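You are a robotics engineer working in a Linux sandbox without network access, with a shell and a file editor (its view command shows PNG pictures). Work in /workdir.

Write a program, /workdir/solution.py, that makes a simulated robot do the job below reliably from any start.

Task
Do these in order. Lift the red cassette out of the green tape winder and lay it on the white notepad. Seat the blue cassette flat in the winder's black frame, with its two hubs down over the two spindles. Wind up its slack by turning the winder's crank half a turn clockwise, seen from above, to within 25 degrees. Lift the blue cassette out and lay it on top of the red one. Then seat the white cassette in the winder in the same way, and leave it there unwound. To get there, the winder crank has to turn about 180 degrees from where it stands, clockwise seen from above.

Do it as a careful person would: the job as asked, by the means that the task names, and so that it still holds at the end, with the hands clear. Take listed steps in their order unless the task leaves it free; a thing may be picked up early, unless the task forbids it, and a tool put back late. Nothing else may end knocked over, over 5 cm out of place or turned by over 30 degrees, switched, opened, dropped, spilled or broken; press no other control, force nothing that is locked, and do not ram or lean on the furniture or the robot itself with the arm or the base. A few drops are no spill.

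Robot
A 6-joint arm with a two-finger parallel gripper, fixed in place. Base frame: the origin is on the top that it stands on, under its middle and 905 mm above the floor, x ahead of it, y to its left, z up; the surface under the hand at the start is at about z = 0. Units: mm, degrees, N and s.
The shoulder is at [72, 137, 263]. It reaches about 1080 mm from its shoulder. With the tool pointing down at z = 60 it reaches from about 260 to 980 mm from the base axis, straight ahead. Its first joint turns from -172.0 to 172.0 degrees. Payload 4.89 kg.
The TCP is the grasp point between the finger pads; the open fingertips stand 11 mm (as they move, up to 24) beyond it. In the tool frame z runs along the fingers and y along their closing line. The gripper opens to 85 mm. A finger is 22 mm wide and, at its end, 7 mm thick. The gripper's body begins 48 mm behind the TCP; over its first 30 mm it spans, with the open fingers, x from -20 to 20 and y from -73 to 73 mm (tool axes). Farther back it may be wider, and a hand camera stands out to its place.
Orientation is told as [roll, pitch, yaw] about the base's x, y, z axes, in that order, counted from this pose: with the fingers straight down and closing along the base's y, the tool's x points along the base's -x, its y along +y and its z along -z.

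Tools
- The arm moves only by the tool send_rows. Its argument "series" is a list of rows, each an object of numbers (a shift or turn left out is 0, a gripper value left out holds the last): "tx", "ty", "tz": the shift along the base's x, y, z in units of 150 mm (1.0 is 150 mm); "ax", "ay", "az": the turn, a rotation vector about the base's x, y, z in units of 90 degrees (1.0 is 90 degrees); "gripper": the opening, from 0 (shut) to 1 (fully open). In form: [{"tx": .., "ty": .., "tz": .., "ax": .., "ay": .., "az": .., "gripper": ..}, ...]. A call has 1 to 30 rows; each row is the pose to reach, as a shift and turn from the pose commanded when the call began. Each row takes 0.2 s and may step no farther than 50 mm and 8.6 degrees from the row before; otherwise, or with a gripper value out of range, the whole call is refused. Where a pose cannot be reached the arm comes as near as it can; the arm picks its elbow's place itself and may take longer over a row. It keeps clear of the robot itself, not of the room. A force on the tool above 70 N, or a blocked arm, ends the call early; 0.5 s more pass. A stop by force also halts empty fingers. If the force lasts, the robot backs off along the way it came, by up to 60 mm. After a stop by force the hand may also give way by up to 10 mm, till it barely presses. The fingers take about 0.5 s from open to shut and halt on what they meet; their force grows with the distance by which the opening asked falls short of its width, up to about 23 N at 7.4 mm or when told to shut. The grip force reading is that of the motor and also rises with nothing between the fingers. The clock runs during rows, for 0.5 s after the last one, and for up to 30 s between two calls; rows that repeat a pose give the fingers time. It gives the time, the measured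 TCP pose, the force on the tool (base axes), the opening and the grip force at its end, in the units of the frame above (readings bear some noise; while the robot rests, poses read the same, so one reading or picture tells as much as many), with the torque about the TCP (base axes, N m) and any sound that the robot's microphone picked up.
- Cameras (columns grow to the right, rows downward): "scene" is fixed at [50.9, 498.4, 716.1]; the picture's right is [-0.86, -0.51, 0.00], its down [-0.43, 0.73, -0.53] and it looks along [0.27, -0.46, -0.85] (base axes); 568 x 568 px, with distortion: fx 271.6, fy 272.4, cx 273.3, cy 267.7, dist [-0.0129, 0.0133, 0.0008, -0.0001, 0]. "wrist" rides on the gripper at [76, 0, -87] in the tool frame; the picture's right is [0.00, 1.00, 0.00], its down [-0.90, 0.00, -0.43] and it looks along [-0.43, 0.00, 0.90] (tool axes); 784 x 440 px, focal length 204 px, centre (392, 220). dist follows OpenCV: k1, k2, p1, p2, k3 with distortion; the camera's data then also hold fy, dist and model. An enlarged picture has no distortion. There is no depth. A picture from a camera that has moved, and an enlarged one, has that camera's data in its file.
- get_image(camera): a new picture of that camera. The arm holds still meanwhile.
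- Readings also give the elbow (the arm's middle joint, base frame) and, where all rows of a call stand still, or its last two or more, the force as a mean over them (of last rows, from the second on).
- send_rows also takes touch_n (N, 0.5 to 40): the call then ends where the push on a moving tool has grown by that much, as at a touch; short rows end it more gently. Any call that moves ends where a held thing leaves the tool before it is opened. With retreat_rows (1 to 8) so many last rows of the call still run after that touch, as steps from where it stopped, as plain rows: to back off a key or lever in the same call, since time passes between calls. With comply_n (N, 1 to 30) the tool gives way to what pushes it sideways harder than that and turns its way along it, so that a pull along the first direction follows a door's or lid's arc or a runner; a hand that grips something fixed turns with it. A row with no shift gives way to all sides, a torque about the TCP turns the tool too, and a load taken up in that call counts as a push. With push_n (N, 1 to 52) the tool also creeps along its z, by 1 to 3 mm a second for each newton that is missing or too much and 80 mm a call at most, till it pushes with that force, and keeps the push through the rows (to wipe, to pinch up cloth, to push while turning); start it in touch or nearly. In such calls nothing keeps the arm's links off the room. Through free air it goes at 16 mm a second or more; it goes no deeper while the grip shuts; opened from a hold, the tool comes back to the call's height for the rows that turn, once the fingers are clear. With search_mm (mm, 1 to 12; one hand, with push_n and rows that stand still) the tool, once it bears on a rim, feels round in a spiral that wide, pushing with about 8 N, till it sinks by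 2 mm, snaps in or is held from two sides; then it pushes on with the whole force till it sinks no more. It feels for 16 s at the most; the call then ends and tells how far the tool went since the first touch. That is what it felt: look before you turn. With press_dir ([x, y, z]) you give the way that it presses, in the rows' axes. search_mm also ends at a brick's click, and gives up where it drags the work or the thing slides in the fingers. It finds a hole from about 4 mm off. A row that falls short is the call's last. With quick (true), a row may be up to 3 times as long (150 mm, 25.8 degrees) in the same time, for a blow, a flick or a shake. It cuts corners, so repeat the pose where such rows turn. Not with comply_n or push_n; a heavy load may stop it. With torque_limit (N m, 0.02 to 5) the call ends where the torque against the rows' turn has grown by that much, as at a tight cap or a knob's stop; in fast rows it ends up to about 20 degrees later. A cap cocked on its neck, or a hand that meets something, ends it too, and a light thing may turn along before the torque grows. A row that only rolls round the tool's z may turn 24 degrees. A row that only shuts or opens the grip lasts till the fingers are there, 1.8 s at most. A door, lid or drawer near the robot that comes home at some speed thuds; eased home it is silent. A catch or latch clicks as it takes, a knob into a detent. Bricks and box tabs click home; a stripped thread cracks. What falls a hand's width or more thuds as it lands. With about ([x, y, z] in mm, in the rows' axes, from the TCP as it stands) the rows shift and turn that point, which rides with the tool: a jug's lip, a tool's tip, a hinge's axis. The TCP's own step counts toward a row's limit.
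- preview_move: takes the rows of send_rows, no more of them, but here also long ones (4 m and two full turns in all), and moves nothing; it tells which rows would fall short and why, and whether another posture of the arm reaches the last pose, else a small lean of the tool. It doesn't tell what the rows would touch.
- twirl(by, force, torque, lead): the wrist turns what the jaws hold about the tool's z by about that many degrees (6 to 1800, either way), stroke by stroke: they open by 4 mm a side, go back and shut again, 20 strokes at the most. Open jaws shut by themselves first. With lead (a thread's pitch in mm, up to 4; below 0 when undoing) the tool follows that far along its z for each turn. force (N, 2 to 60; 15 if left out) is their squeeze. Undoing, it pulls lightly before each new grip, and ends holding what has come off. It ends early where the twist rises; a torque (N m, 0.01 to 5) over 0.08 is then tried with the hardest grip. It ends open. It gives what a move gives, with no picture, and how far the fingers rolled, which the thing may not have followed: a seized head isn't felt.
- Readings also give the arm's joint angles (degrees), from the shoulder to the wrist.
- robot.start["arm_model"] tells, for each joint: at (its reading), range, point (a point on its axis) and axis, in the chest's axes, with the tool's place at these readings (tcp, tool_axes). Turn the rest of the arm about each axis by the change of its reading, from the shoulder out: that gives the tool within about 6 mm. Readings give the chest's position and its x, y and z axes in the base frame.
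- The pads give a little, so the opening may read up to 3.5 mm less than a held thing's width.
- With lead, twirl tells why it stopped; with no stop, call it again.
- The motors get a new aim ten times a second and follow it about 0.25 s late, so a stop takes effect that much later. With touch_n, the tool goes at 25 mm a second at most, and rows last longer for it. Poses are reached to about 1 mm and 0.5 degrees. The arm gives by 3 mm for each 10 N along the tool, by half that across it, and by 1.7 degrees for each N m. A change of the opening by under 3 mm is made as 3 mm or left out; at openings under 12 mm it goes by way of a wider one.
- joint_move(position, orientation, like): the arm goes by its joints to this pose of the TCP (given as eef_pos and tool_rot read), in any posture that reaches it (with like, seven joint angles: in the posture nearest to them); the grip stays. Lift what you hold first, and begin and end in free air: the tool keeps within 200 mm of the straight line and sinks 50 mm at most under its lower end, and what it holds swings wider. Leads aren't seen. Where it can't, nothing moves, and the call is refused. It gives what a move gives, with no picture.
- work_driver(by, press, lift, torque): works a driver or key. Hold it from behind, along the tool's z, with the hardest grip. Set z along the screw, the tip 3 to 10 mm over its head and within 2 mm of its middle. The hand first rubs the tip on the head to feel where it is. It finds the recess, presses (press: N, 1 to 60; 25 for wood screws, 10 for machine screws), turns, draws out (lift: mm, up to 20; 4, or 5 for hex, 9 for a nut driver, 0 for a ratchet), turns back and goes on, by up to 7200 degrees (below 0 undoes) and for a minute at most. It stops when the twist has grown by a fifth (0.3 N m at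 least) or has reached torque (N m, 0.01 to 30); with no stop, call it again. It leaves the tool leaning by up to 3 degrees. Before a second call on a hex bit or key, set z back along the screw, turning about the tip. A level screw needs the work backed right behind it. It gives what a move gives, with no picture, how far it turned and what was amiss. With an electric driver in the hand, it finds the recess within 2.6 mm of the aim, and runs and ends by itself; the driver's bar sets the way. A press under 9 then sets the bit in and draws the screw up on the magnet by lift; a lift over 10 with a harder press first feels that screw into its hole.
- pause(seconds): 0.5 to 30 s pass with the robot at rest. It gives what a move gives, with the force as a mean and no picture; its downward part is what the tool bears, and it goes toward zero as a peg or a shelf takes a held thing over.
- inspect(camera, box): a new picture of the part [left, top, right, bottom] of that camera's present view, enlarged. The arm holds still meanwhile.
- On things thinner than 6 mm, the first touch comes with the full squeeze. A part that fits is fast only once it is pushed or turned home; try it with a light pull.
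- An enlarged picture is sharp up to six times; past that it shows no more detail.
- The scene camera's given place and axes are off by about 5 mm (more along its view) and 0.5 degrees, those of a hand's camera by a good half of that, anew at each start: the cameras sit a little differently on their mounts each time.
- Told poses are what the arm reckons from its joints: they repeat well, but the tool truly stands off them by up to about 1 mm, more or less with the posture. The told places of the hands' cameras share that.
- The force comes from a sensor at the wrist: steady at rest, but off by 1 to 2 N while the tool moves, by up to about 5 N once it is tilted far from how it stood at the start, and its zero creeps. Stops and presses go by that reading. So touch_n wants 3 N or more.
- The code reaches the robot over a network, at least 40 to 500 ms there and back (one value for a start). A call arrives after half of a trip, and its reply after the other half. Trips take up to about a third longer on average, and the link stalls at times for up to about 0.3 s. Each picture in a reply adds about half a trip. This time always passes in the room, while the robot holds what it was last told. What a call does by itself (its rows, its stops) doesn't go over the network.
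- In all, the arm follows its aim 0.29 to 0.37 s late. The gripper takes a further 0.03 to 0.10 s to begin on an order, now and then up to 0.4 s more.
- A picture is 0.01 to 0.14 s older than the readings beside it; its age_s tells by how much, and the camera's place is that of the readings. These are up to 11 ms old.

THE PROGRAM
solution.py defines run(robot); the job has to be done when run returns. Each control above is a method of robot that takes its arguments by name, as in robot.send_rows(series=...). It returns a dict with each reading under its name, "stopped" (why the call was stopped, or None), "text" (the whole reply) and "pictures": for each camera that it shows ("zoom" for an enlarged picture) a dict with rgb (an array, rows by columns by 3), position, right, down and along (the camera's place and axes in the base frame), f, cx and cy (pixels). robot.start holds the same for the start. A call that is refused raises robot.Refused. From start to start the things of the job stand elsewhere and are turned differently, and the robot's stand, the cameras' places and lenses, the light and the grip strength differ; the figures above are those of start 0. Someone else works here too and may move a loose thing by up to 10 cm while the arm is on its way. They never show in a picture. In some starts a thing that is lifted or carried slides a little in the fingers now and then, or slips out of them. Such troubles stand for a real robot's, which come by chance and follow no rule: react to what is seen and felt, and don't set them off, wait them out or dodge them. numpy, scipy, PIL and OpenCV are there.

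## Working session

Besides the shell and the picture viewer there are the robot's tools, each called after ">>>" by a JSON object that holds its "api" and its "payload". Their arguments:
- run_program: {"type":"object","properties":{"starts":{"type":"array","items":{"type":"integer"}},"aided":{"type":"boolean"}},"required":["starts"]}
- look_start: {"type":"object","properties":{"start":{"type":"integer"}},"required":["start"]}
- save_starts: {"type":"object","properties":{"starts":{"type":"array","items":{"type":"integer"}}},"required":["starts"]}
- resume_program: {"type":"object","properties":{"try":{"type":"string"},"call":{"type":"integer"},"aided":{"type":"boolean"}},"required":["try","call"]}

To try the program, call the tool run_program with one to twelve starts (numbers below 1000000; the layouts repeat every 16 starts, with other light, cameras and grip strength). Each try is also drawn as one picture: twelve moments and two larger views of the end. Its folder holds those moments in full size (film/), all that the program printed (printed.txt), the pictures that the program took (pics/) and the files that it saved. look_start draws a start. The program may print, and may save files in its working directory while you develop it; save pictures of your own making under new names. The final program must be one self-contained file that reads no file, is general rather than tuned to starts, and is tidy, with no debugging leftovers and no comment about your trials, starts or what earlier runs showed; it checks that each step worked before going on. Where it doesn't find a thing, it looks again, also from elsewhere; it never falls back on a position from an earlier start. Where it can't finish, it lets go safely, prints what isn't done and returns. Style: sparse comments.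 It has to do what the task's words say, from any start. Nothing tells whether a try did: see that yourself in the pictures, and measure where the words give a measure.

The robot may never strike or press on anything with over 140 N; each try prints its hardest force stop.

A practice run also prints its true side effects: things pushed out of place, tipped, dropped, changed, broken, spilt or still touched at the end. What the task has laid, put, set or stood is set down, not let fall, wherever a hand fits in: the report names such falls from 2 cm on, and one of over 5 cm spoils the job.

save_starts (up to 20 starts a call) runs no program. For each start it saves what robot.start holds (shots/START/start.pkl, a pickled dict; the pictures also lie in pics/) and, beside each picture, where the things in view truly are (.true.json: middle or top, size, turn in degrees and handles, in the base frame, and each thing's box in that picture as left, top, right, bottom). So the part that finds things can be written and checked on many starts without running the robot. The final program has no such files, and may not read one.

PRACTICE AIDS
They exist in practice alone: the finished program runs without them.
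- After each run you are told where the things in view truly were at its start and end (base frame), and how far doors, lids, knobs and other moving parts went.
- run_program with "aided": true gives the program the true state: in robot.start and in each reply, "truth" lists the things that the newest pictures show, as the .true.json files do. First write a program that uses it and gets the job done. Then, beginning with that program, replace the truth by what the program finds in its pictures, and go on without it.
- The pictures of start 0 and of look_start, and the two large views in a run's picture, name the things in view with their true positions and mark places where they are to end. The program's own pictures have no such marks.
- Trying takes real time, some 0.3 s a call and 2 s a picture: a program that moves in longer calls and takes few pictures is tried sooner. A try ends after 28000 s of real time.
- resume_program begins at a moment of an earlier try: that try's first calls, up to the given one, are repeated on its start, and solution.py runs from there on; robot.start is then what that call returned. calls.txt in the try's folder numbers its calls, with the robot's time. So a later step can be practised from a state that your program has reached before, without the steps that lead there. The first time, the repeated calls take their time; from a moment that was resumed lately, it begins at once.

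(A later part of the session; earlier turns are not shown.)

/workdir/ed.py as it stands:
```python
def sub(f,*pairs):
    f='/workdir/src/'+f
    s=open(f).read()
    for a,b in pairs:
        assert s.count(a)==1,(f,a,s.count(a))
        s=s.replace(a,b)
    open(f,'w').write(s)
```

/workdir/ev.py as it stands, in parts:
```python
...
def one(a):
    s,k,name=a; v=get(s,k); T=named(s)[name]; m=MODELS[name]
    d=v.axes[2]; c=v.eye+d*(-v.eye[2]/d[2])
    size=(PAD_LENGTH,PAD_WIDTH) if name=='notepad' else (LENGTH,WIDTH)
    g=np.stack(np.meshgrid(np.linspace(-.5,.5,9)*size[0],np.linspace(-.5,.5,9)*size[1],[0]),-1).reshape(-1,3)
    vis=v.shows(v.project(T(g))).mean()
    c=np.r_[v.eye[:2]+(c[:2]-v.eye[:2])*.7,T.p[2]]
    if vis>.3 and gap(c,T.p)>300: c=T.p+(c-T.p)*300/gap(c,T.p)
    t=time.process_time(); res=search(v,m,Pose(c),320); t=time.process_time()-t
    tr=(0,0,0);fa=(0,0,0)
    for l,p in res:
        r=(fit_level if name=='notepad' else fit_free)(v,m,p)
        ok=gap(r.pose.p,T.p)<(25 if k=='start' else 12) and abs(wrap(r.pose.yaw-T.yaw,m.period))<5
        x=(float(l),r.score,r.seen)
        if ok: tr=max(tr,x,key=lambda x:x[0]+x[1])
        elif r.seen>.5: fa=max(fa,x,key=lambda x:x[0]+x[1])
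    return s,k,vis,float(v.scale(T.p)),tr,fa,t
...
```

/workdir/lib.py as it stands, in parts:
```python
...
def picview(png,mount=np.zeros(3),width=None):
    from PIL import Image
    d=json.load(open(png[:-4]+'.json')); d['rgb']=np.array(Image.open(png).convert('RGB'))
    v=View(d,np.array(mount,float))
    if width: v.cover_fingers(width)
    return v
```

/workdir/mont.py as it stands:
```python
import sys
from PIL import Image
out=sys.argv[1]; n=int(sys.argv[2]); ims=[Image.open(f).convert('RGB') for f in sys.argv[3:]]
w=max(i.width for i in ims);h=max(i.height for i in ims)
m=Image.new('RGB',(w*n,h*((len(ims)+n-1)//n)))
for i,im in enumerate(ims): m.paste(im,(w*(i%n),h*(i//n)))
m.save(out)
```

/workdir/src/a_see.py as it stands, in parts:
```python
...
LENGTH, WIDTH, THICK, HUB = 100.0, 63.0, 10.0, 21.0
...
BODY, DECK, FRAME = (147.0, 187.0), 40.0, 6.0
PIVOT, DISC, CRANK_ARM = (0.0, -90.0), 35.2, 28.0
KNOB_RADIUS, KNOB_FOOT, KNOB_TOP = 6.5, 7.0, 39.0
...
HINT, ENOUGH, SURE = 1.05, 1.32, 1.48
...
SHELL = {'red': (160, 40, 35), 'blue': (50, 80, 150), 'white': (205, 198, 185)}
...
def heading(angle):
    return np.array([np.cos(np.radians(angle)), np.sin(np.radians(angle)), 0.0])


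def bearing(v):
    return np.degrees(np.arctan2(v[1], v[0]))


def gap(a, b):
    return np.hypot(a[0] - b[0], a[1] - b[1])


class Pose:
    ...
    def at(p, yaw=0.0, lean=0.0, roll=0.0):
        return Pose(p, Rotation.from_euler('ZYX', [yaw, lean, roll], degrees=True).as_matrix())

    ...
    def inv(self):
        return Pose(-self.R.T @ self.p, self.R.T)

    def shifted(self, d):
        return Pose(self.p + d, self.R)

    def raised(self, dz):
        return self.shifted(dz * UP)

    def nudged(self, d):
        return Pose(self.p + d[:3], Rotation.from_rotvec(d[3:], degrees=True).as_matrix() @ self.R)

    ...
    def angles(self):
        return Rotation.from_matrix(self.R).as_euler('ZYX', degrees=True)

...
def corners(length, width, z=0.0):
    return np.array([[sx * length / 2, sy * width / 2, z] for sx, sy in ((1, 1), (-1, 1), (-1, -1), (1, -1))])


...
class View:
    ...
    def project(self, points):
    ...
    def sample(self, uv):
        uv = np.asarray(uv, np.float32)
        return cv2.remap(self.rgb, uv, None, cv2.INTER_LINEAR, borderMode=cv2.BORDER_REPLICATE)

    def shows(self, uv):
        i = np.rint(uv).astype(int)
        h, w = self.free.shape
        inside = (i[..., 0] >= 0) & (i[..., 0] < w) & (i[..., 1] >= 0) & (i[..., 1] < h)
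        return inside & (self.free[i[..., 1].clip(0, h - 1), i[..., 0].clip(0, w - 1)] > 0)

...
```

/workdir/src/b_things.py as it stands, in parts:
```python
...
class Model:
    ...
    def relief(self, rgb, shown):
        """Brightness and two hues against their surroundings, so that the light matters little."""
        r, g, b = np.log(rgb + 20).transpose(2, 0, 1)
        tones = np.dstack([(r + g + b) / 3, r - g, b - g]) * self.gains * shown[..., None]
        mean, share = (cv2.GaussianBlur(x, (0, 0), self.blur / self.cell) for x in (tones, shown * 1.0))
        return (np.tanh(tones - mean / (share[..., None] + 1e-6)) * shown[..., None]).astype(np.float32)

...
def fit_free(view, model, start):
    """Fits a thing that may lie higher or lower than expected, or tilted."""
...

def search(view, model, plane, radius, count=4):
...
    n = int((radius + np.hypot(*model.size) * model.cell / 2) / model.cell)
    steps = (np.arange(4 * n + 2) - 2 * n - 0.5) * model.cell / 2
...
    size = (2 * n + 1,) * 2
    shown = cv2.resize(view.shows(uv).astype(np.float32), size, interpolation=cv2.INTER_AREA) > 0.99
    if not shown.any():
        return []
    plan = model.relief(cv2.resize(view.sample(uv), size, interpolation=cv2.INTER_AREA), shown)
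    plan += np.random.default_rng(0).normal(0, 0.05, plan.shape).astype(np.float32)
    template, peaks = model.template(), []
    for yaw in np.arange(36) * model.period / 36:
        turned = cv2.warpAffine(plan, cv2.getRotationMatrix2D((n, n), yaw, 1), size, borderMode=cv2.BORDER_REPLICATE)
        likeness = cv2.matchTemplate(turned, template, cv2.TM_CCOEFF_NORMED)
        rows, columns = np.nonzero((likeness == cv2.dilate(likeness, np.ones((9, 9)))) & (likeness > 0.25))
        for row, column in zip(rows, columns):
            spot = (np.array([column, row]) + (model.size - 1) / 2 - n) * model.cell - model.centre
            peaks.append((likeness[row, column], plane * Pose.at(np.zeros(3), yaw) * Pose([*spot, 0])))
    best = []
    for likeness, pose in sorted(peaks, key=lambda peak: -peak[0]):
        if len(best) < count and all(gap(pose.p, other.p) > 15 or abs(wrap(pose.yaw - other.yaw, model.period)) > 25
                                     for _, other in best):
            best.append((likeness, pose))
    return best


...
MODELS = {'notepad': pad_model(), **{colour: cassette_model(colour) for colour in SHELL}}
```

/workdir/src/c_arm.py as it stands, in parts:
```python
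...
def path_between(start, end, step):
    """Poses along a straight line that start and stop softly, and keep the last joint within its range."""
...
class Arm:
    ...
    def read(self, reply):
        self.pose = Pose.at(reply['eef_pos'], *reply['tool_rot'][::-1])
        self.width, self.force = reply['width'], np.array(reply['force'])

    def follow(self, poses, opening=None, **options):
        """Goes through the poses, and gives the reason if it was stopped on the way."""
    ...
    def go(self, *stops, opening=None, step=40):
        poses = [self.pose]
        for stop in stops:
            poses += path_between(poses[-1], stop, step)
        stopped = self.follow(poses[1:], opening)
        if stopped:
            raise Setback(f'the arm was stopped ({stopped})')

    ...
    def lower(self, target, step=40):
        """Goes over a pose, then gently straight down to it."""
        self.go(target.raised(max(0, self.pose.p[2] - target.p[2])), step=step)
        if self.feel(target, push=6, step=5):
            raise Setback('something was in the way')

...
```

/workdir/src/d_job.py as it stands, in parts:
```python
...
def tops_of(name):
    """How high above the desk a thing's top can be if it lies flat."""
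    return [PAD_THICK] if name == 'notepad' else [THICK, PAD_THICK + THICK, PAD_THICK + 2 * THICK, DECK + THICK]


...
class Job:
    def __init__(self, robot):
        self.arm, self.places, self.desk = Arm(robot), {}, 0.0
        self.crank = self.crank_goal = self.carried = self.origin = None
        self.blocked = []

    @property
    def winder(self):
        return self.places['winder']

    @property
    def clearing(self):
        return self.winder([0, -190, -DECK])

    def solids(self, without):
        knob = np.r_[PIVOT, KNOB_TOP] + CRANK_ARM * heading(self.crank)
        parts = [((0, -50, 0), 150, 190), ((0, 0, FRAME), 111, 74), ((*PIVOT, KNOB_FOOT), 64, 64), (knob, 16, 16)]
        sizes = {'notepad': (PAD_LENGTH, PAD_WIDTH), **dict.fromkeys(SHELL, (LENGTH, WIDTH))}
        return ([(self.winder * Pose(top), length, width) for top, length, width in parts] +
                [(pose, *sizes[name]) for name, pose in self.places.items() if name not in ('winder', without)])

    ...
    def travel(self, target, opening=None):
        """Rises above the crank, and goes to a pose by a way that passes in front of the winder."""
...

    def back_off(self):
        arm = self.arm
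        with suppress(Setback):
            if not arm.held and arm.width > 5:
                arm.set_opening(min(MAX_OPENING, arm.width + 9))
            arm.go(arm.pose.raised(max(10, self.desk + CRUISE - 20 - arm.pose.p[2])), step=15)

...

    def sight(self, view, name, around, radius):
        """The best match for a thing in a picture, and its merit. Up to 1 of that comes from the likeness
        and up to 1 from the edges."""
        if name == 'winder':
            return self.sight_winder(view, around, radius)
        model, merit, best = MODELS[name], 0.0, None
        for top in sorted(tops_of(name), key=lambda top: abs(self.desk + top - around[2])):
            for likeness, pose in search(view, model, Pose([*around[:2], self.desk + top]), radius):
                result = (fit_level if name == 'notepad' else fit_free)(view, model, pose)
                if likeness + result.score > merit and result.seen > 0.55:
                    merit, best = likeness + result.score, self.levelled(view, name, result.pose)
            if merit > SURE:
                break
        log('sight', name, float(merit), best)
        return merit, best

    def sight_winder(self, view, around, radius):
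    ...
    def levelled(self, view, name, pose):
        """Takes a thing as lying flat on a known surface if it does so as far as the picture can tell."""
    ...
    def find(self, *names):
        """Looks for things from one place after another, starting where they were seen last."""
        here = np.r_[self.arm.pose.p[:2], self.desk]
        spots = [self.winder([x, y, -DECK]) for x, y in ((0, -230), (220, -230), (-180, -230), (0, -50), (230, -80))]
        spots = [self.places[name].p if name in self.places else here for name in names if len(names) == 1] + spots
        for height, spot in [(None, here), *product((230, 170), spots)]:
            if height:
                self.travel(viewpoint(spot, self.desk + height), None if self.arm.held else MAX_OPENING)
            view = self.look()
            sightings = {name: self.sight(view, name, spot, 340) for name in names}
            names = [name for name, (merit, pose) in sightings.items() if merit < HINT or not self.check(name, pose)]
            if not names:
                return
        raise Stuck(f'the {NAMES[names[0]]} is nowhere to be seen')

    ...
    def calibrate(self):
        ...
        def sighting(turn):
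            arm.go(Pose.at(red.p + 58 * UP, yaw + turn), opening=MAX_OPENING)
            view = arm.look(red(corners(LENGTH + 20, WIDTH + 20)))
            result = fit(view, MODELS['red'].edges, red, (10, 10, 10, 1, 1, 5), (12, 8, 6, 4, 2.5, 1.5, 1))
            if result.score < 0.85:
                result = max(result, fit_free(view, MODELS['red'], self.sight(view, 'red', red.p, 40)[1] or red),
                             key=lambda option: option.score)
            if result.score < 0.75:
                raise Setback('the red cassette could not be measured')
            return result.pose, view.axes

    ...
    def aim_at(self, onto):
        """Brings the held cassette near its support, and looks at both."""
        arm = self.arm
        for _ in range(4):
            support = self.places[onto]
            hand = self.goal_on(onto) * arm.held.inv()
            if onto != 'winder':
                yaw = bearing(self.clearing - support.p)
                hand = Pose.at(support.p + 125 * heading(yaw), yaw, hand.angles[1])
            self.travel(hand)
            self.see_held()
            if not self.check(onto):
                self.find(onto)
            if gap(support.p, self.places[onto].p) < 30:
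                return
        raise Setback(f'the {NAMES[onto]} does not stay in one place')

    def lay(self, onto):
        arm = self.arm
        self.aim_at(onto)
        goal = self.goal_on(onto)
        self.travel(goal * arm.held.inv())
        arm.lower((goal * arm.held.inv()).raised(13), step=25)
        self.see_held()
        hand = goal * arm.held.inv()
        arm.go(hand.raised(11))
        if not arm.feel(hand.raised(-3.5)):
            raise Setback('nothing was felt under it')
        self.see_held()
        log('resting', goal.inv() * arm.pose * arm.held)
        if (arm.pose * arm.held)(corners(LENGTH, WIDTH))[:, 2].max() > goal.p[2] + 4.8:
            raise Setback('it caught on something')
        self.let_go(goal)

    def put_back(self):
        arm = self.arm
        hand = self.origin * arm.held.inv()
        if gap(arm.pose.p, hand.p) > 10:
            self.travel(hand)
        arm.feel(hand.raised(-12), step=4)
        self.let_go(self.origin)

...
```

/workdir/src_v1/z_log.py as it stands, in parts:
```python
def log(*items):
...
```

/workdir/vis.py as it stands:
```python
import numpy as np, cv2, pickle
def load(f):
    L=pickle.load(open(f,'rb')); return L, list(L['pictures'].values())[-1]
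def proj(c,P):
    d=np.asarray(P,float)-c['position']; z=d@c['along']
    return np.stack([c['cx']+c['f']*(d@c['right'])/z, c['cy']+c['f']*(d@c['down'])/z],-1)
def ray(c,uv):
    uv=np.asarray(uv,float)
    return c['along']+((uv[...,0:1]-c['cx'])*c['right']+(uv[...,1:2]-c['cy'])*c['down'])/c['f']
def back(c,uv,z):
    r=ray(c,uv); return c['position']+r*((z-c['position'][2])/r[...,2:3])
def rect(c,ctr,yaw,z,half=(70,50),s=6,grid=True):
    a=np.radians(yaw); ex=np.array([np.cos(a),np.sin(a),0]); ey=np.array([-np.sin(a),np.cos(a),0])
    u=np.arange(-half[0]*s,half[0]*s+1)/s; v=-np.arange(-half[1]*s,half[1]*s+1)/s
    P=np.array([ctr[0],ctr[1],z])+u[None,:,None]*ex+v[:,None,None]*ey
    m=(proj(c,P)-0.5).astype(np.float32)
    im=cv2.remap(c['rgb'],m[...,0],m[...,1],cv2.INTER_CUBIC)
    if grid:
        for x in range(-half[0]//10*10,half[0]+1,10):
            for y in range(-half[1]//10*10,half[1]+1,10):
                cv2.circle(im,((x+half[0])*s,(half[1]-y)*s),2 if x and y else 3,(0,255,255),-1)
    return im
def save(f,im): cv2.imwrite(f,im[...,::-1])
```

```bash
cd /workdir && sed -n '/knob/,$p' runs/019_start3/log.txt | grep -vE "^(STATE|open)" | awk '!/^rows/ || /stopped/' | cut -c1-130 | sed -n 10,90p; ls runs/019_start3/pics | grep png | tail -32 | tr '\n' ' '
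```

```text
sight notepad 1.77 [285.6 -14.1 15.7][153.3 0.0 0.0]
grip [0.0 0.0 16.4][180.0 20.0 0.0] -34.54
sight red 1.57 [520.0 -199.9 49.7][179.6 0.0 0.0]
grip [0.0 0.0 16.4][180.0 20.0 0.0] -34.55
held 1 s0.99 v0.92 [519.8 -200.3 62.0][179.5 -0.7 1.2] [5.9 -0.2 -17.2][179.7 19.7 1.0]
rows 14 [434.2 -51.8 117.4][0.4 19.9 -0.0] [-0.5 -0.2 0.5] 55.20 stopped in row 10: the held thing left the tool; the commanded po
SETBACK it slipped out of the fingers
sight red 1.34 [403.8 -97.8 34.1][151.2 20.2 -7.3]
sight red 1.49 [403.5 -98.3 33.1][151.3 20.5 -9.1]
grip [0.0 0.0 15.4][180.0 20.0 0.0] -45.08
sight red 1.58 [404.6 -98.8 30.8][151.5 18.7 -0.4]
grip [0.0 0.0 15.4][180.0 20.0 0.0] -44.89
held 1 s1.00 v0.93 [403.3 -99.3 46.5][151.3 21.2 -9.6] [4.8 -1.2 -13.4][-180.0 22.5 -9.0]
held 1 s0.99 v0.93 [410.0 -13.0 118.6][-179.0 1.5 -5.3] [5.0 -0.7 -15.0][179.9 23.6 -5.6]
sight notepad 1.68 [310.7 57.1 15.7][151.7 0.0 0.0]
held 1 s1.00 v0.93 [428.3 19.0 102.3][162.5 0.1 -5.7] [5.1 -0.8 -15.3][179.9 23.7 -5.5]
sight notepad 1.61 [310.7 57.0 15.7][151.8 0.0 0.0]
held 1 s1.00 v0.93 [311.7 57.6 38.3][152.0 -0.4 -0.0] [5.3 -0.2 -15.2][180.0 23.7 -5.5]
rows 9 [312.2 58.5 41.7][-30.3 23.4 -5.8] [-0.7 0.0 1.1] 63.20 stopped in row 8: the force on the tool changed by as much as was a
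held 1 s1.00 v0.93 [310.3 56.9 25.8][151.9 -0.1 0.1] [5.5 -0.8 -15.1][179.9 23.4 -5.3]
resting [0.3 0.3 0.1][0.1 -0.1 0.1]
sight red 1.89 [309.8 57.0 25.7][151.6 0.0 0.0]
pad s1.00 v0.87 [310.6 56.2 15.3][151.7 0.1 -0.0]
lies red [0.8 0.5 0.0][-0.2 0.0 0.0]
grip [0.0 0.0 14.9][180.0 15.0 0.0] -44.78
sight blue 1.82 [662.7 91.4 9.7][127.9 0.0 0.0]
grip [0.0 0.0 14.9][180.0 15.0 0.0] -44.78
held 1 s1.00 v0.93 [663.0 90.6 23.6][128.4 0.4 0.3] [4.5 0.0 -14.6][-179.7 15.3 0.5]
DROP (10, -45, 15) 140.30 [([1.0, -40.0, 11.0], -2, 3)]
sight blue 1.40 [517.8 -159.5 60.4][177.8 -2.9 -1.1]
sight blue 1.59 [518.6 -159.7 56.5][177.8 -1.0 0.8]
grip [0.0 0.0 14.9][180.0 15.0 0.0] -47.50
sight blue 1.63 [518.7 -159.7 55.7][177.8 -0.2 -0.9]
grip [0.0 0.0 14.9][180.0 15.0 0.0] -47.46
held 1 s1.00 v0.93 [518.9 -159.4 69.9][177.4 -0.2 -2.4] [4.4 -0.4 -14.6][179.8 15.1 -1.4]
DROP (-10, -110, 20) 162.10 [([-15.0, -118.0, 25.0], 15, 24)]
sight blue 1.08 [530.5 -83.1 73.5][-165.4 -16.6 2.1]
sight blue 1.06 [535.0 -55.8 56.4][13.5 19.7 -5.0]
sight blue 1.25 [534.9 -79.8 78.6][-165.8 -25.9 2.0]
sight blue 1.48 [537.2 -80.6 71.0][-165.5 -24.3 0.8]
grip [0.0 0.0 14.9][180.0 -15.0 0.0] -44.00
sight blue 1.16 [531.5 -83.0 72.1][-165.5 -16.0 0.3]
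sight blue 1.25 [536.7 -81.2 72.7][-165.7 -25.3 1.9]
sight blue 1.43 [538.0 -81.4 69.4][-165.6 -24.1 1.0]
grip [0.0 0.0 14.9][180.0 -15.0 0.0] -44.00
sight blue 1.17 [531.5 -83.1 72.1][-165.5 -16.2 0.4]
sight blue 1.11 [530.6 -83.1 73.7][-164.5 -16.7 1.3]
sight blue 1.14 [531.4 -83.2 72.3][-165.3 -16.1 0.1]
sight blue 1.29 [535.2 -79.9 78.0][-165.9 -25.8 2.4]
sight blue 1.53 [537.1 -81.0 70.9][-165.5 -24.2 0.9]
grip [0.0 0.0 14.9][180.0 -15.0 0.0] -44.00
sight blue 1.18 [531.6 -82.9 72.4][-165.5 -16.0 0.6]
sight blue 1.24 [537.0 -81.0 73.0][-165.7 -25.3 1.4]
sight blue 1.18 [531.6 -82.8 72.3][-165.5 -16.0 0.7]
sight blue 1.29 [535.1 -79.8 77.8][-165.9 -25.8 2.4]
sight blue 1.52 [537.1 -80.8 71.0][-165.5 -24.2 0.9]
grip [0.0 0.0 14.9][180.0 -15.0 0.0] -44.00
sight blue 1.42 [538.0 -81.3 69.4][-165.6 -24.1 1.2]
grip [0.0 0.0 14.9][180.0 -15.0 0.0] -44.00
held 1 s0.94 v0.92 [538.7 -81.7 84.5][-165.6 -24.1 0.9] [-3.4 -0.3 -13.8][180.0 -15.0 -0.2]
DROP (28, -75, 0) 226.30 [([52.0, -4.0, 11.0], -17, 177)]
sight blue 0.87 [798.4 -170.7 37.1][-99.8 -0.7 -23.1]
sight blue 0.73 [809.0 -191.0 49.7][-106.4 0.0 0.0]
sight blue 0.56 [477.2 -203.8 44.8][-22.3 4.3 -10.1]
sight blue 0.60 [100.1 -63.7 9.7][-90.4 0.0 0.0]
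sight blue 0.80 [1061.8 -106.7 -8.6][-19.4 -4.5 -14.9]
sight blue 0.96 [888.7 -184.5 -8.9][-96.1 1.8 -7.6]
sight blue 0.74 [293.5 20.3 35.7][-29.7 0.0 0.0]
sight blue 0.26 [581.1 109.0 9.7][180.0 0.0 0.0]
sight blue 0.60 [477.2 -187.5 63.6][-12.2 -9.3 -4.1]
sight blue 0.60 [506.3 -265.6 18.5][156.3 -4.6 -2.0]
sight blue 0.67 [898.6 -241.8 -7.2][130.6 4.3 12.4]
sight blue 0.27 [363.2 -466.8 25.7][180.0 0.0 0.0]
sight blue 0.70 [292.5 20.1 35.7][-30.6 0.0 0.0]
108_zoom.png 110_wrist.png 111_zoom.png 114_zoom.png 115_wrist.png 116_zoom.png 119_zoom.png 120_wrist.png 121_zoom.png 123_wrist.png 124_zoom.png 127_zoom.png 128_wrist.png 129_zoom.png 131_wrist.png 133_zoom.png 135_zoom.png 141_zoom.png 146_scene.png 147_wrist.png 149_wrist.png 151_wrist.png 154_wrist.png 156_wrist.png 159_wrist.png 161_wrist.png 163_wrist.png 166_wrist.png 168_wrist.png 170_wrist.png 173_wrist.png 175_wrist.png 
```

```bash
cd /workdir && python3 mont.py tmp/m.png 2 runs/019_start3/pics/{114_zoom,135_zoom,147_wrist,149_wrist}.png; ls runs/019_start3/pics | grep png | sed -n 14,22p | tr '\n' ' '
```

```text
028_zoom.png 031_wrist.png 032_zoom.png 035_zoom.png 041_zoom.png 046_wrist.png 047_zoom.png 050_zoom.png 056_zoom.png 
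```

View /workdir/tmp/m.png

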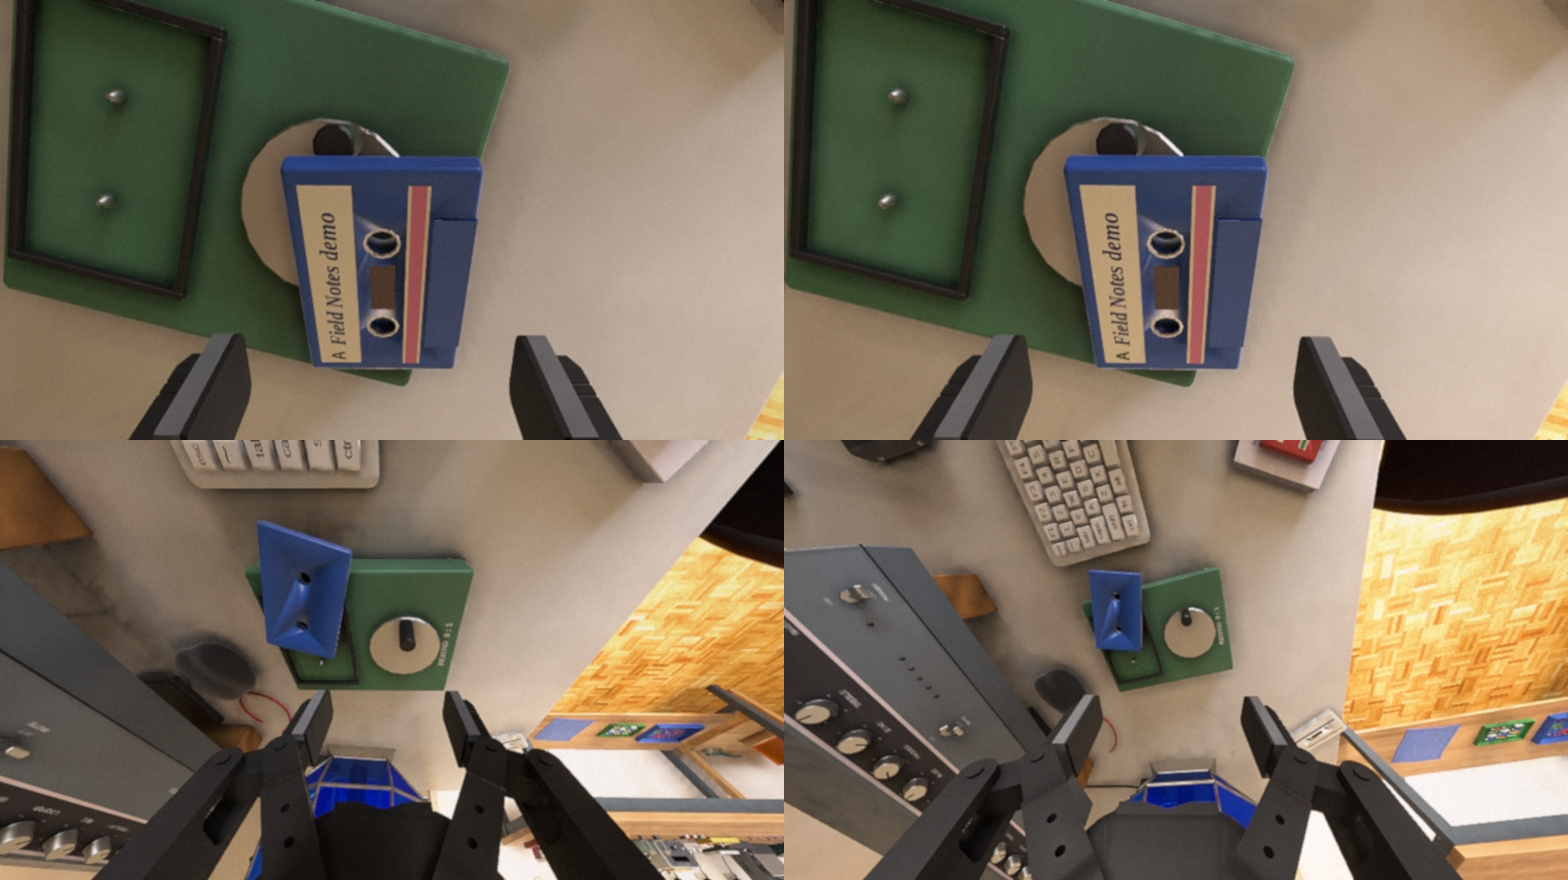

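```bash
cd /workdir && python3 - <<'EOF'
from ed import sub
sub('b_things.py',
('''def search(view, model, plane, radius, count=4):
    """The poses in a plane, near its origin, at which the picture is most like the model."""
    n = int((radius + np.hypot(*model.size) * model.cell / 2) / model.cell)
    steps = (np.arange(4 * n + 2) - 2 * n - 0.5) * model.cell / 2
    uv = view.project(plane(np.stack([*np.meshgrid(steps, steps), np.zeros((len(steps),) * 2)], -1)))
    size = (2 * n + 1,) * 2
    shown = cv2.resize(view.shows(uv).astype(np.float32), size, interpolation=cv2.INTER_AREA) > 0.99
    if not shown.any():
        return []
    plan = model.relief(cv2.resize(view.sample(uv), size, interpolation=cv2.INTER_AREA), shown)
    plan += np.random.default_rng(0).normal(0, 0.05, plan.shape).astype(np.float32)
    template, peaks = model.template(), []
''','''def rectified(view, model, plane, size):
    """The picture's relief as seen square on to a plane, in the model's cells."""
    x, y = np.meshgrid(*((np.arange(2 * n) - n + 0.5) * model.cell / 2 for n in size))
    uv = view.project(plane(np.dstack([x, y, 0 * x])))
    rgb, shown = (cv2.resize(np.float32(layer), tuple(size), interpolation=cv2.INTER_AREA)
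                  for layer in (view.sample(uv), view.shows(uv)))
    plan = model.relief(rgb, shown > 0.99)
    return plan + np.random.default_rng(0).normal(0, 0.05, plan.shape).astype(np.float32)


def merit_of(view, model, result):
    """How well a fit explains the picture: up to 1 for its likeness and up to 1 for its edges."""
    plan = rectified(view, model, result.pose, model.size)
    likeness = cv2.matchTemplate(plan, model.template(), cv2.TM_CCOEFF_NORMED)[0, 0]
    return float(likeness + result.score) if result.seen > 0.55 else 0.0


def search(view, model, plane, radius, count=4):
    """The poses in a plane, near its origin, at which the picture is most like the model."""
    n = int((radius + np.hypot(*model.size) * model.cell / 2) / model.cell)
    size = (2 * n + 1,) * 2
    plan, template, peaks = rectified(view, model, plane, size), model.template(), []
'''))
EOF
cat > t11.py <<'EOF'
from lib import *
import time
mount=[2.5,-1.6,-2.3]
def run(png,name,around):
    v=picview(png,mount,72); m=MODELS[name]; around=np.array(around,float)
    t=time.process_time(); best=[]
    for top in (10,26,36,50):
        for l,p in search(v,m,Pose([*around[:2],top]),40 if 'zoom' in png else 150):
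            r=fit_free(v,m,p); best.append((merit_of(v,m,r),l,r))
    b=max(best,key=lambda x:x[0]); t1=time.process_time()-t
    print(png[-13:],'level %.2f l%.2f s%.2f'%(b[0],b[1],b[2].score),b[2].pose.p.round(1),b[2].pose.angles.round(1),'t%.1f'%t1,end=' | ')
    c=b[2].pose.p; best=[]
    for a in range(0,360,45):
        for l,p in search(v,m,Pose(c).nudged(np.r_[0,0,0,32*heading(a)]),30,2):
            r=fit_free(v,m,p); best.append((merit_of(v,m,r),l,r))
    b=max(best,key=lambda x:x[0])
    print('tilt %.2f l%.2f s%.2f'%(b[0],b[1],b[2].score),b[2].pose.p.round(1),b[2].pose.angles.round(1),'t%.1f'%(time.process_time()-t-t1))
for k in ('110_wrist','111_zoom','114_zoom','115_wrist','116_zoom','119_zoom','127_zoom','129_zoom'): run(f'runs/019_start3/pics/{k}.png','blue',(533,-82,0))
for k in ('046_wrist','047_zoom','050_zoom'): run(f'runs/019_start3/pics/{k}.png','red',(404,-98,0))
EOF
python3 t11.py
```

```text
110_wrist.png level 1.46 l0.54 s0.73 [534.7 -79.8  78.7] [-165.8  -25.9    2. ] t1.1 | tilt 1.46 l0.64 s0.73 [534.6 -79.8  79. ] [-165.8  -26.     2.1] t0.8
/111_zoom.png level 1.72 l0.49 s0.94 [537.1 -80.6  70.9] [-165.5  -24.2    0.8] t0.7 | tilt 1.69 l0.66 s0.91 [536.9 -80.5  71.6] [-165.5  -24.4    0.8] t0.9
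/114_zoom.png level 1.70 l0.49 s0.94 [538.  -81.4  69.5] [-165.6  -24.1    1. ] t0.7 | tilt 1.70 l0.64 s0.94 [537.9 -81.4  69.5] [-165.6  -24.2    1.1] t0.9
115_wrist.png level 1.50 l0.50 s0.75 [536.6 -81.2  72.9] [-165.7  -25.3    1.9] t1.1 | tilt 1.50 l0.66 s0.75 [536.6 -81.2  73.1] [-165.7  -25.4    1.9] t0.9
/116_zoom.png level 1.70 l0.49 s0.94 [537.9 -81.4  69.6] [-165.6  -24.1    1. ] t0.7 | tilt 1.70 l0.65 s0.94 [537.8 -81.4  69.6] [-165.6  -24.2    1.1] t0.9
/119_zoom.png level 1.70 l0.49 s0.94 [537.9 -81.6  69.5] [-165.6  -24.1    1.1] t0.7 | tilt 1.70 l0.49 s0.94 [537.8 -81.6  69.6] [-165.6  -24.1    0.8] t1.0
/127_zoom.png level 1.31 l0.49 s0.69 [531.5 -83.   72.6] [-165.5  -16.     0.6] t0.7 | tilt 1.70 l0.63 s0.94 [538.1 -81.3  69.8] [-165.6  -24.1    1.1] t1.0
/129_zoom.png level 1.32 l0.49 s0.70 [531.5 -82.9  72.6] [-165.5  -16.1    0.6] t0.8 | tilt 1.70 l0.63 s0.94 [538.1 -81.2  69.7] [-165.6  -24.1    1.1] t1.1
046_wrist.png level 1.49 l0.52 s0.74 [403.8 -97.9  34.4] [151.1  20.2  -7.4] t1.4 | tilt 1.49 l0.56 s0.74 [403.5 -97.6  34.7] [151.4  21.4  -7.5] t1.1
/047_zoom.png level 1.71 l0.60 s0.93 [403.5 -98.3  33.3] [151.3  20.4  -9.2] t0.9 | tilt 1.72 l0.46 s0.93 [403.4 -98.3  33.4] [151.3  20.5  -9.4] t1.1
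/050_zoom.png level 1.83 l0.59 s1.00 [403.9 -98.6  32. ] [151.3  20.4  -6.3] t0.8 | tilt 1.83 l0.53 s1.00 [403.5 -98.6  32.9] [151.4  20.1  -9.9] t1.1
```

```bash
cd /workdir && python3 - <<'EOF'
from ed import sub
sub('d_job.py',
('''    def sight(self, view, name, around, radius):
        """The best match for a thing in a picture, and its merit. Up to 1 of that comes from the likeness
        and up to 1 from the edges."""
        if name == 'winder':
            return self.sight_winder(view, around, radius)
        model, merit, best = MODELS[name], 0.0, None
        for top in sorted(tops_of(name), key=lambda top: abs(self.desk + top - around[2])):
            for likeness, pose in search(view, model, Pose([*around[:2], self.desk + top]), radius):
                result = (fit_level if name == 'notepad' else fit_free)(view, model, pose)
                if likeness + result.score > merit and result.seen > 0.55:
                    merit, best = likeness + result.score, self.levelled(view, name, result.pose)
            if merit > SURE:
                break
        log('sight', name, float(merit), best)
        return merit, best
''','''    def sight(self, view, name, around, radius, wanted=SURE):
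        """The merit and pose of a thing's best match in a picture. It is sought lying flat, then leaning."""
        if name == 'winder':
            return self.sight_winder(view, around, radius)
        model, merit, best = MODELS[name], 0.0, Pose(around)

        def planes():
            for top in sorted(tops_of(name), key=lambda top: abs(self.desk + top - around[2])):
                yield Pose([*around[:2], self.desk + top]), radius, 4
            for middle, angle in product((best.p, around), range(0, 360, 45)) if name in SHELL else ():
                yield Pose(middle).nudged(np.r_[0, 0, 0, 35 * heading(angle)]), 40, 2

        for plane in planes():
            for _, pose in search(view, model, *plane):
                result = (fit_free if name in SHELL else fit_level)(view, model, pose)
                if (value := merit_of(view, model, result)) > merit:
                    merit, best = value, self.levelled(view, name, result.pose)
            if merit > wanted:
                break
        log('sight', name, float(merit), best)
        return merit, best
'''),
("self.sight(view, name, spot, 340) for","self.sight(view, name, spot, 340, ENOUGH) for"),
("self.sight(view, 'red', red.p, 40)[1] or red)","self.sight(view, 'red', red.p, 40)[1])"),
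('''    def back_off(self):
''','''    def carry(self, target):
        """Takes the held cassette low and round the knob, so that it would not tumble if it slipped."""
        arm, knob = self.arm, self.knob
        lane = knob[0] - np.copysign(LENGTH / 2 + 19, knob[0] + 1)

        def low(hand):
            return hand.raised(self.winder.p[2] + 16 - (hand * arm.held)(corners(LENGTH, WIDTH, -THICK))[:, 2].min())

        def way_out(hand):
            x, y, _ = self.winder.inv()((hand * arm.held).p)
            places = [(lane, -25), (lane, -200)] if abs(x) < 75 and y > -60 else [(x, -200)] if y > -165 else []
            return [hand.shifted(self.winder.R @ [a - x, b - y, 0]) for a, b in places]

        def clear(stops):
            way = [hand * arm.held for pair in zip(stops, stops[1:]) for hand in path_between(*pair, 10)]
            return all(np.max(np.abs(pose.inv()(self.winder(knob))[:2]) - [LENGTH / 2, WIDTH / 2]) > 15 for pose in way)

        start, end = low(arm.pose), low(target)
        roundabout = [start, *way_out(start), *way_out(end)[::-1], end]
        for stops in ([start, end], roundabout) if gap(start.p, end.p) < 140 else (roundabout,):
            if clear(stops):
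                return arm.go(*stops, end.raised(max(0, target.p[2] - end.p[2])), step=30)
        self.travel(target)

    def back_off(self):
'''),
('''    def solids(self, without):
        knob = np.r_[PIVOT, KNOB_TOP] + CRANK_ARM * heading(self.crank)
        parts = [((0, -50, 0), 150, 190), ((0, 0, FRAME), 111, 74), ((*PIVOT, KNOB_FOOT), 64, 64), (knob, 16, 16)]
''','''    @property
    def knob(self):
        return np.r_[PIVOT, KNOB_TOP] + CRANK_ARM * heading(self.crank)

    def solids(self, without):
        parts = [((0, -50, 0), 150, 190), ((0, 0, FRAME), 111, 74), ((*PIVOT, KNOB_FOOT), 64, 64), (self.knob, 16, 16)]
'''),
('''            if onto != 'winder':
                yaw = bearing(self.clearing - support.p)
                hand = Pose.at(support.p + 125 * heading(yaw), yaw, hand.angles[1])
            self.travel(hand)
''','''            yaw = bearing(self.clearing - support.p)
            beside = Pose.at(support.p + 125 * heading(yaw), yaw, hand.angles[1])
            self.carry(hand.raised(49) if onto == 'winder' else beside)
'''),
('''        self.travel(goal * arm.held.inv())
        arm.lower(''','''        self.carry(goal * arm.held.inv())
        arm.lower('''),
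('''        if gap(arm.pose.p, hand.p) > 10:
            self.travel(hand)
''','''        if gap(arm.pose.p, hand.p) > 10:
            self.travel(hand)
'''),
)
sub('c_arm.py',('''        for stop in stops:
            poses += path_between(poses[-1], stop, step)
        stopped = self.follow(poses[1:], opening)
''','''        for stop in stops:
            poses += path_between(poses[-1], stop, step)
        stopped = self.follow(poses[1:], opening)
'''))
EOF
python3 - <<'EOF'
s=open('/workdir/ev.py').read()
s=s.replace("x=(float(l),r.score,r.seen)","x=(merit_of(v,m,r)-r.score if r.seen>.55 else -r.score,r.score,r.seen)")
open('/workdir/ev.py','w').write(s)
EOF
python3 ev.py notepad white blue
```

```text
notepad time 0.75
 true n 33 likeness pct [0.67 0.81 0.86 0.88]
   T 6 053_wrist vis 0.83 sc 0.91 [0.67 0.96 0.71]
   T 6 052_zoom vis 0.83 sc 1.98 [0.65 1.   0.72]
   T 6 060_zoom vis 0.83 sc 1.62 [0.66 1.   0.69]
   T 13 start vis 0.94 sc 0.42 [0.72 0.94 0.86]
   T 3 start vis 1.00 sc 0.65 [0.73 1.   1.  ]
   T 5 wind vis 0.85 sc 0.91 [0.76 0.98 0.76]
   T 1 start vis 0.84 sc 0.68 [0.76 0.98 0.77]
   T 5 start vis 1.00 sc 0.56 [0.82 0.94 1.  ]
 false max likeness [0.55 0.55 0.55 0.56]
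   F 6 055_wrist vis 0.53 [0.39 0.68 0.75]
   F 20 pad vis 1.00 [0.56 0.51 1.  ]
   F 14 pad vis 1.00 [0.53 0.54 1.  ]
   F 0 start vis 1.00 [0.55 0.51 0.91]
   F 10 start vis 0.21 [0.34 0.72 0.68]
white time 0.81
 true n 36 likeness pct [0.38 0.66 0.76 0.8 ]
   T 12 start vis 1.00 sc 0.52 [0 0 0]
   T 14 start vis 1.00 sc 0.38 [0 0 0]
   T 12 surv2 vis 0.75 sc 0.53 [0.51 0.67 0.88]
   T 13 start vis 1.00 sc 0.34 [0.56 0.77 1.  ]
   T 1 start vis 1.00 sc 0.41 [0.65 0.83 1.  ]
   T 8 surv1 vis 1.00 sc 0.55 [0.63 0.86 1.  ]
   T 6 start vis 1.00 sc 0.39 [0.64 0.85 1.  ]
   T 2 start vis 0.95 sc 0.44 [0.62 0.88 0.97]
 false max likeness [0.52 0.57 0.58 0.58]
   F 14 start vis 1.00 [0.58 0.75 1.  ]
   F 12 start vis 1.00 [0.57 0.75 1.  ]
   F 5 cas1 vis 1.00 [0.58 0.7  1.  ]
   F 20 cas0 vis 0.64 [0.49 0.79 0.62]
   F 15 surv1 vis 1.00 [0.47 0.71 1.  ]
blue time 0.77
 true n 53 likeness pct [0.68 0.75 0.81 0.84]
   T 7 start vis 0.83 sc 0.41 [0 0 0]
   T 8 surv2 vis 0.85 sc 0.52 [0.72 0.55 0.85]
   T 12 surv2 vis 1.00 sc 0.55 [0.79 0.51 1.  ]
   T 5 start vis 1.00 sc 0.47 [0.75 0.57 1.  ]
   T 14 surv2 vis 0.99 sc 0.58 [0.73 0.63 1.  ]
   T 10 start vis 1.00 sc 0.57 [0.77 0.59 1.  ]
   T 8 start vis 1.00 sc 0.55 [0.75 0.62 1.  ]
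   T 4 start vis 1.00 sc 0.45 [0.83 0.54 1.  ]
 false max likeness [0.48 0.48 0.49 0.52]
   F 7 start vis 0.83 [0.52 0.61 0.86]
   F 3 surv2 vis 0.54 [0.36 0.7  0.58]
   F 10 cas0 vis 1.00 [0.49 0.57 1.  ]
   F 15 cas0 vis 1.00 [0.48 0.56 1.  ]
   F 8 cas0 vis 1.00 [0.48 0.54 1.  ]
```

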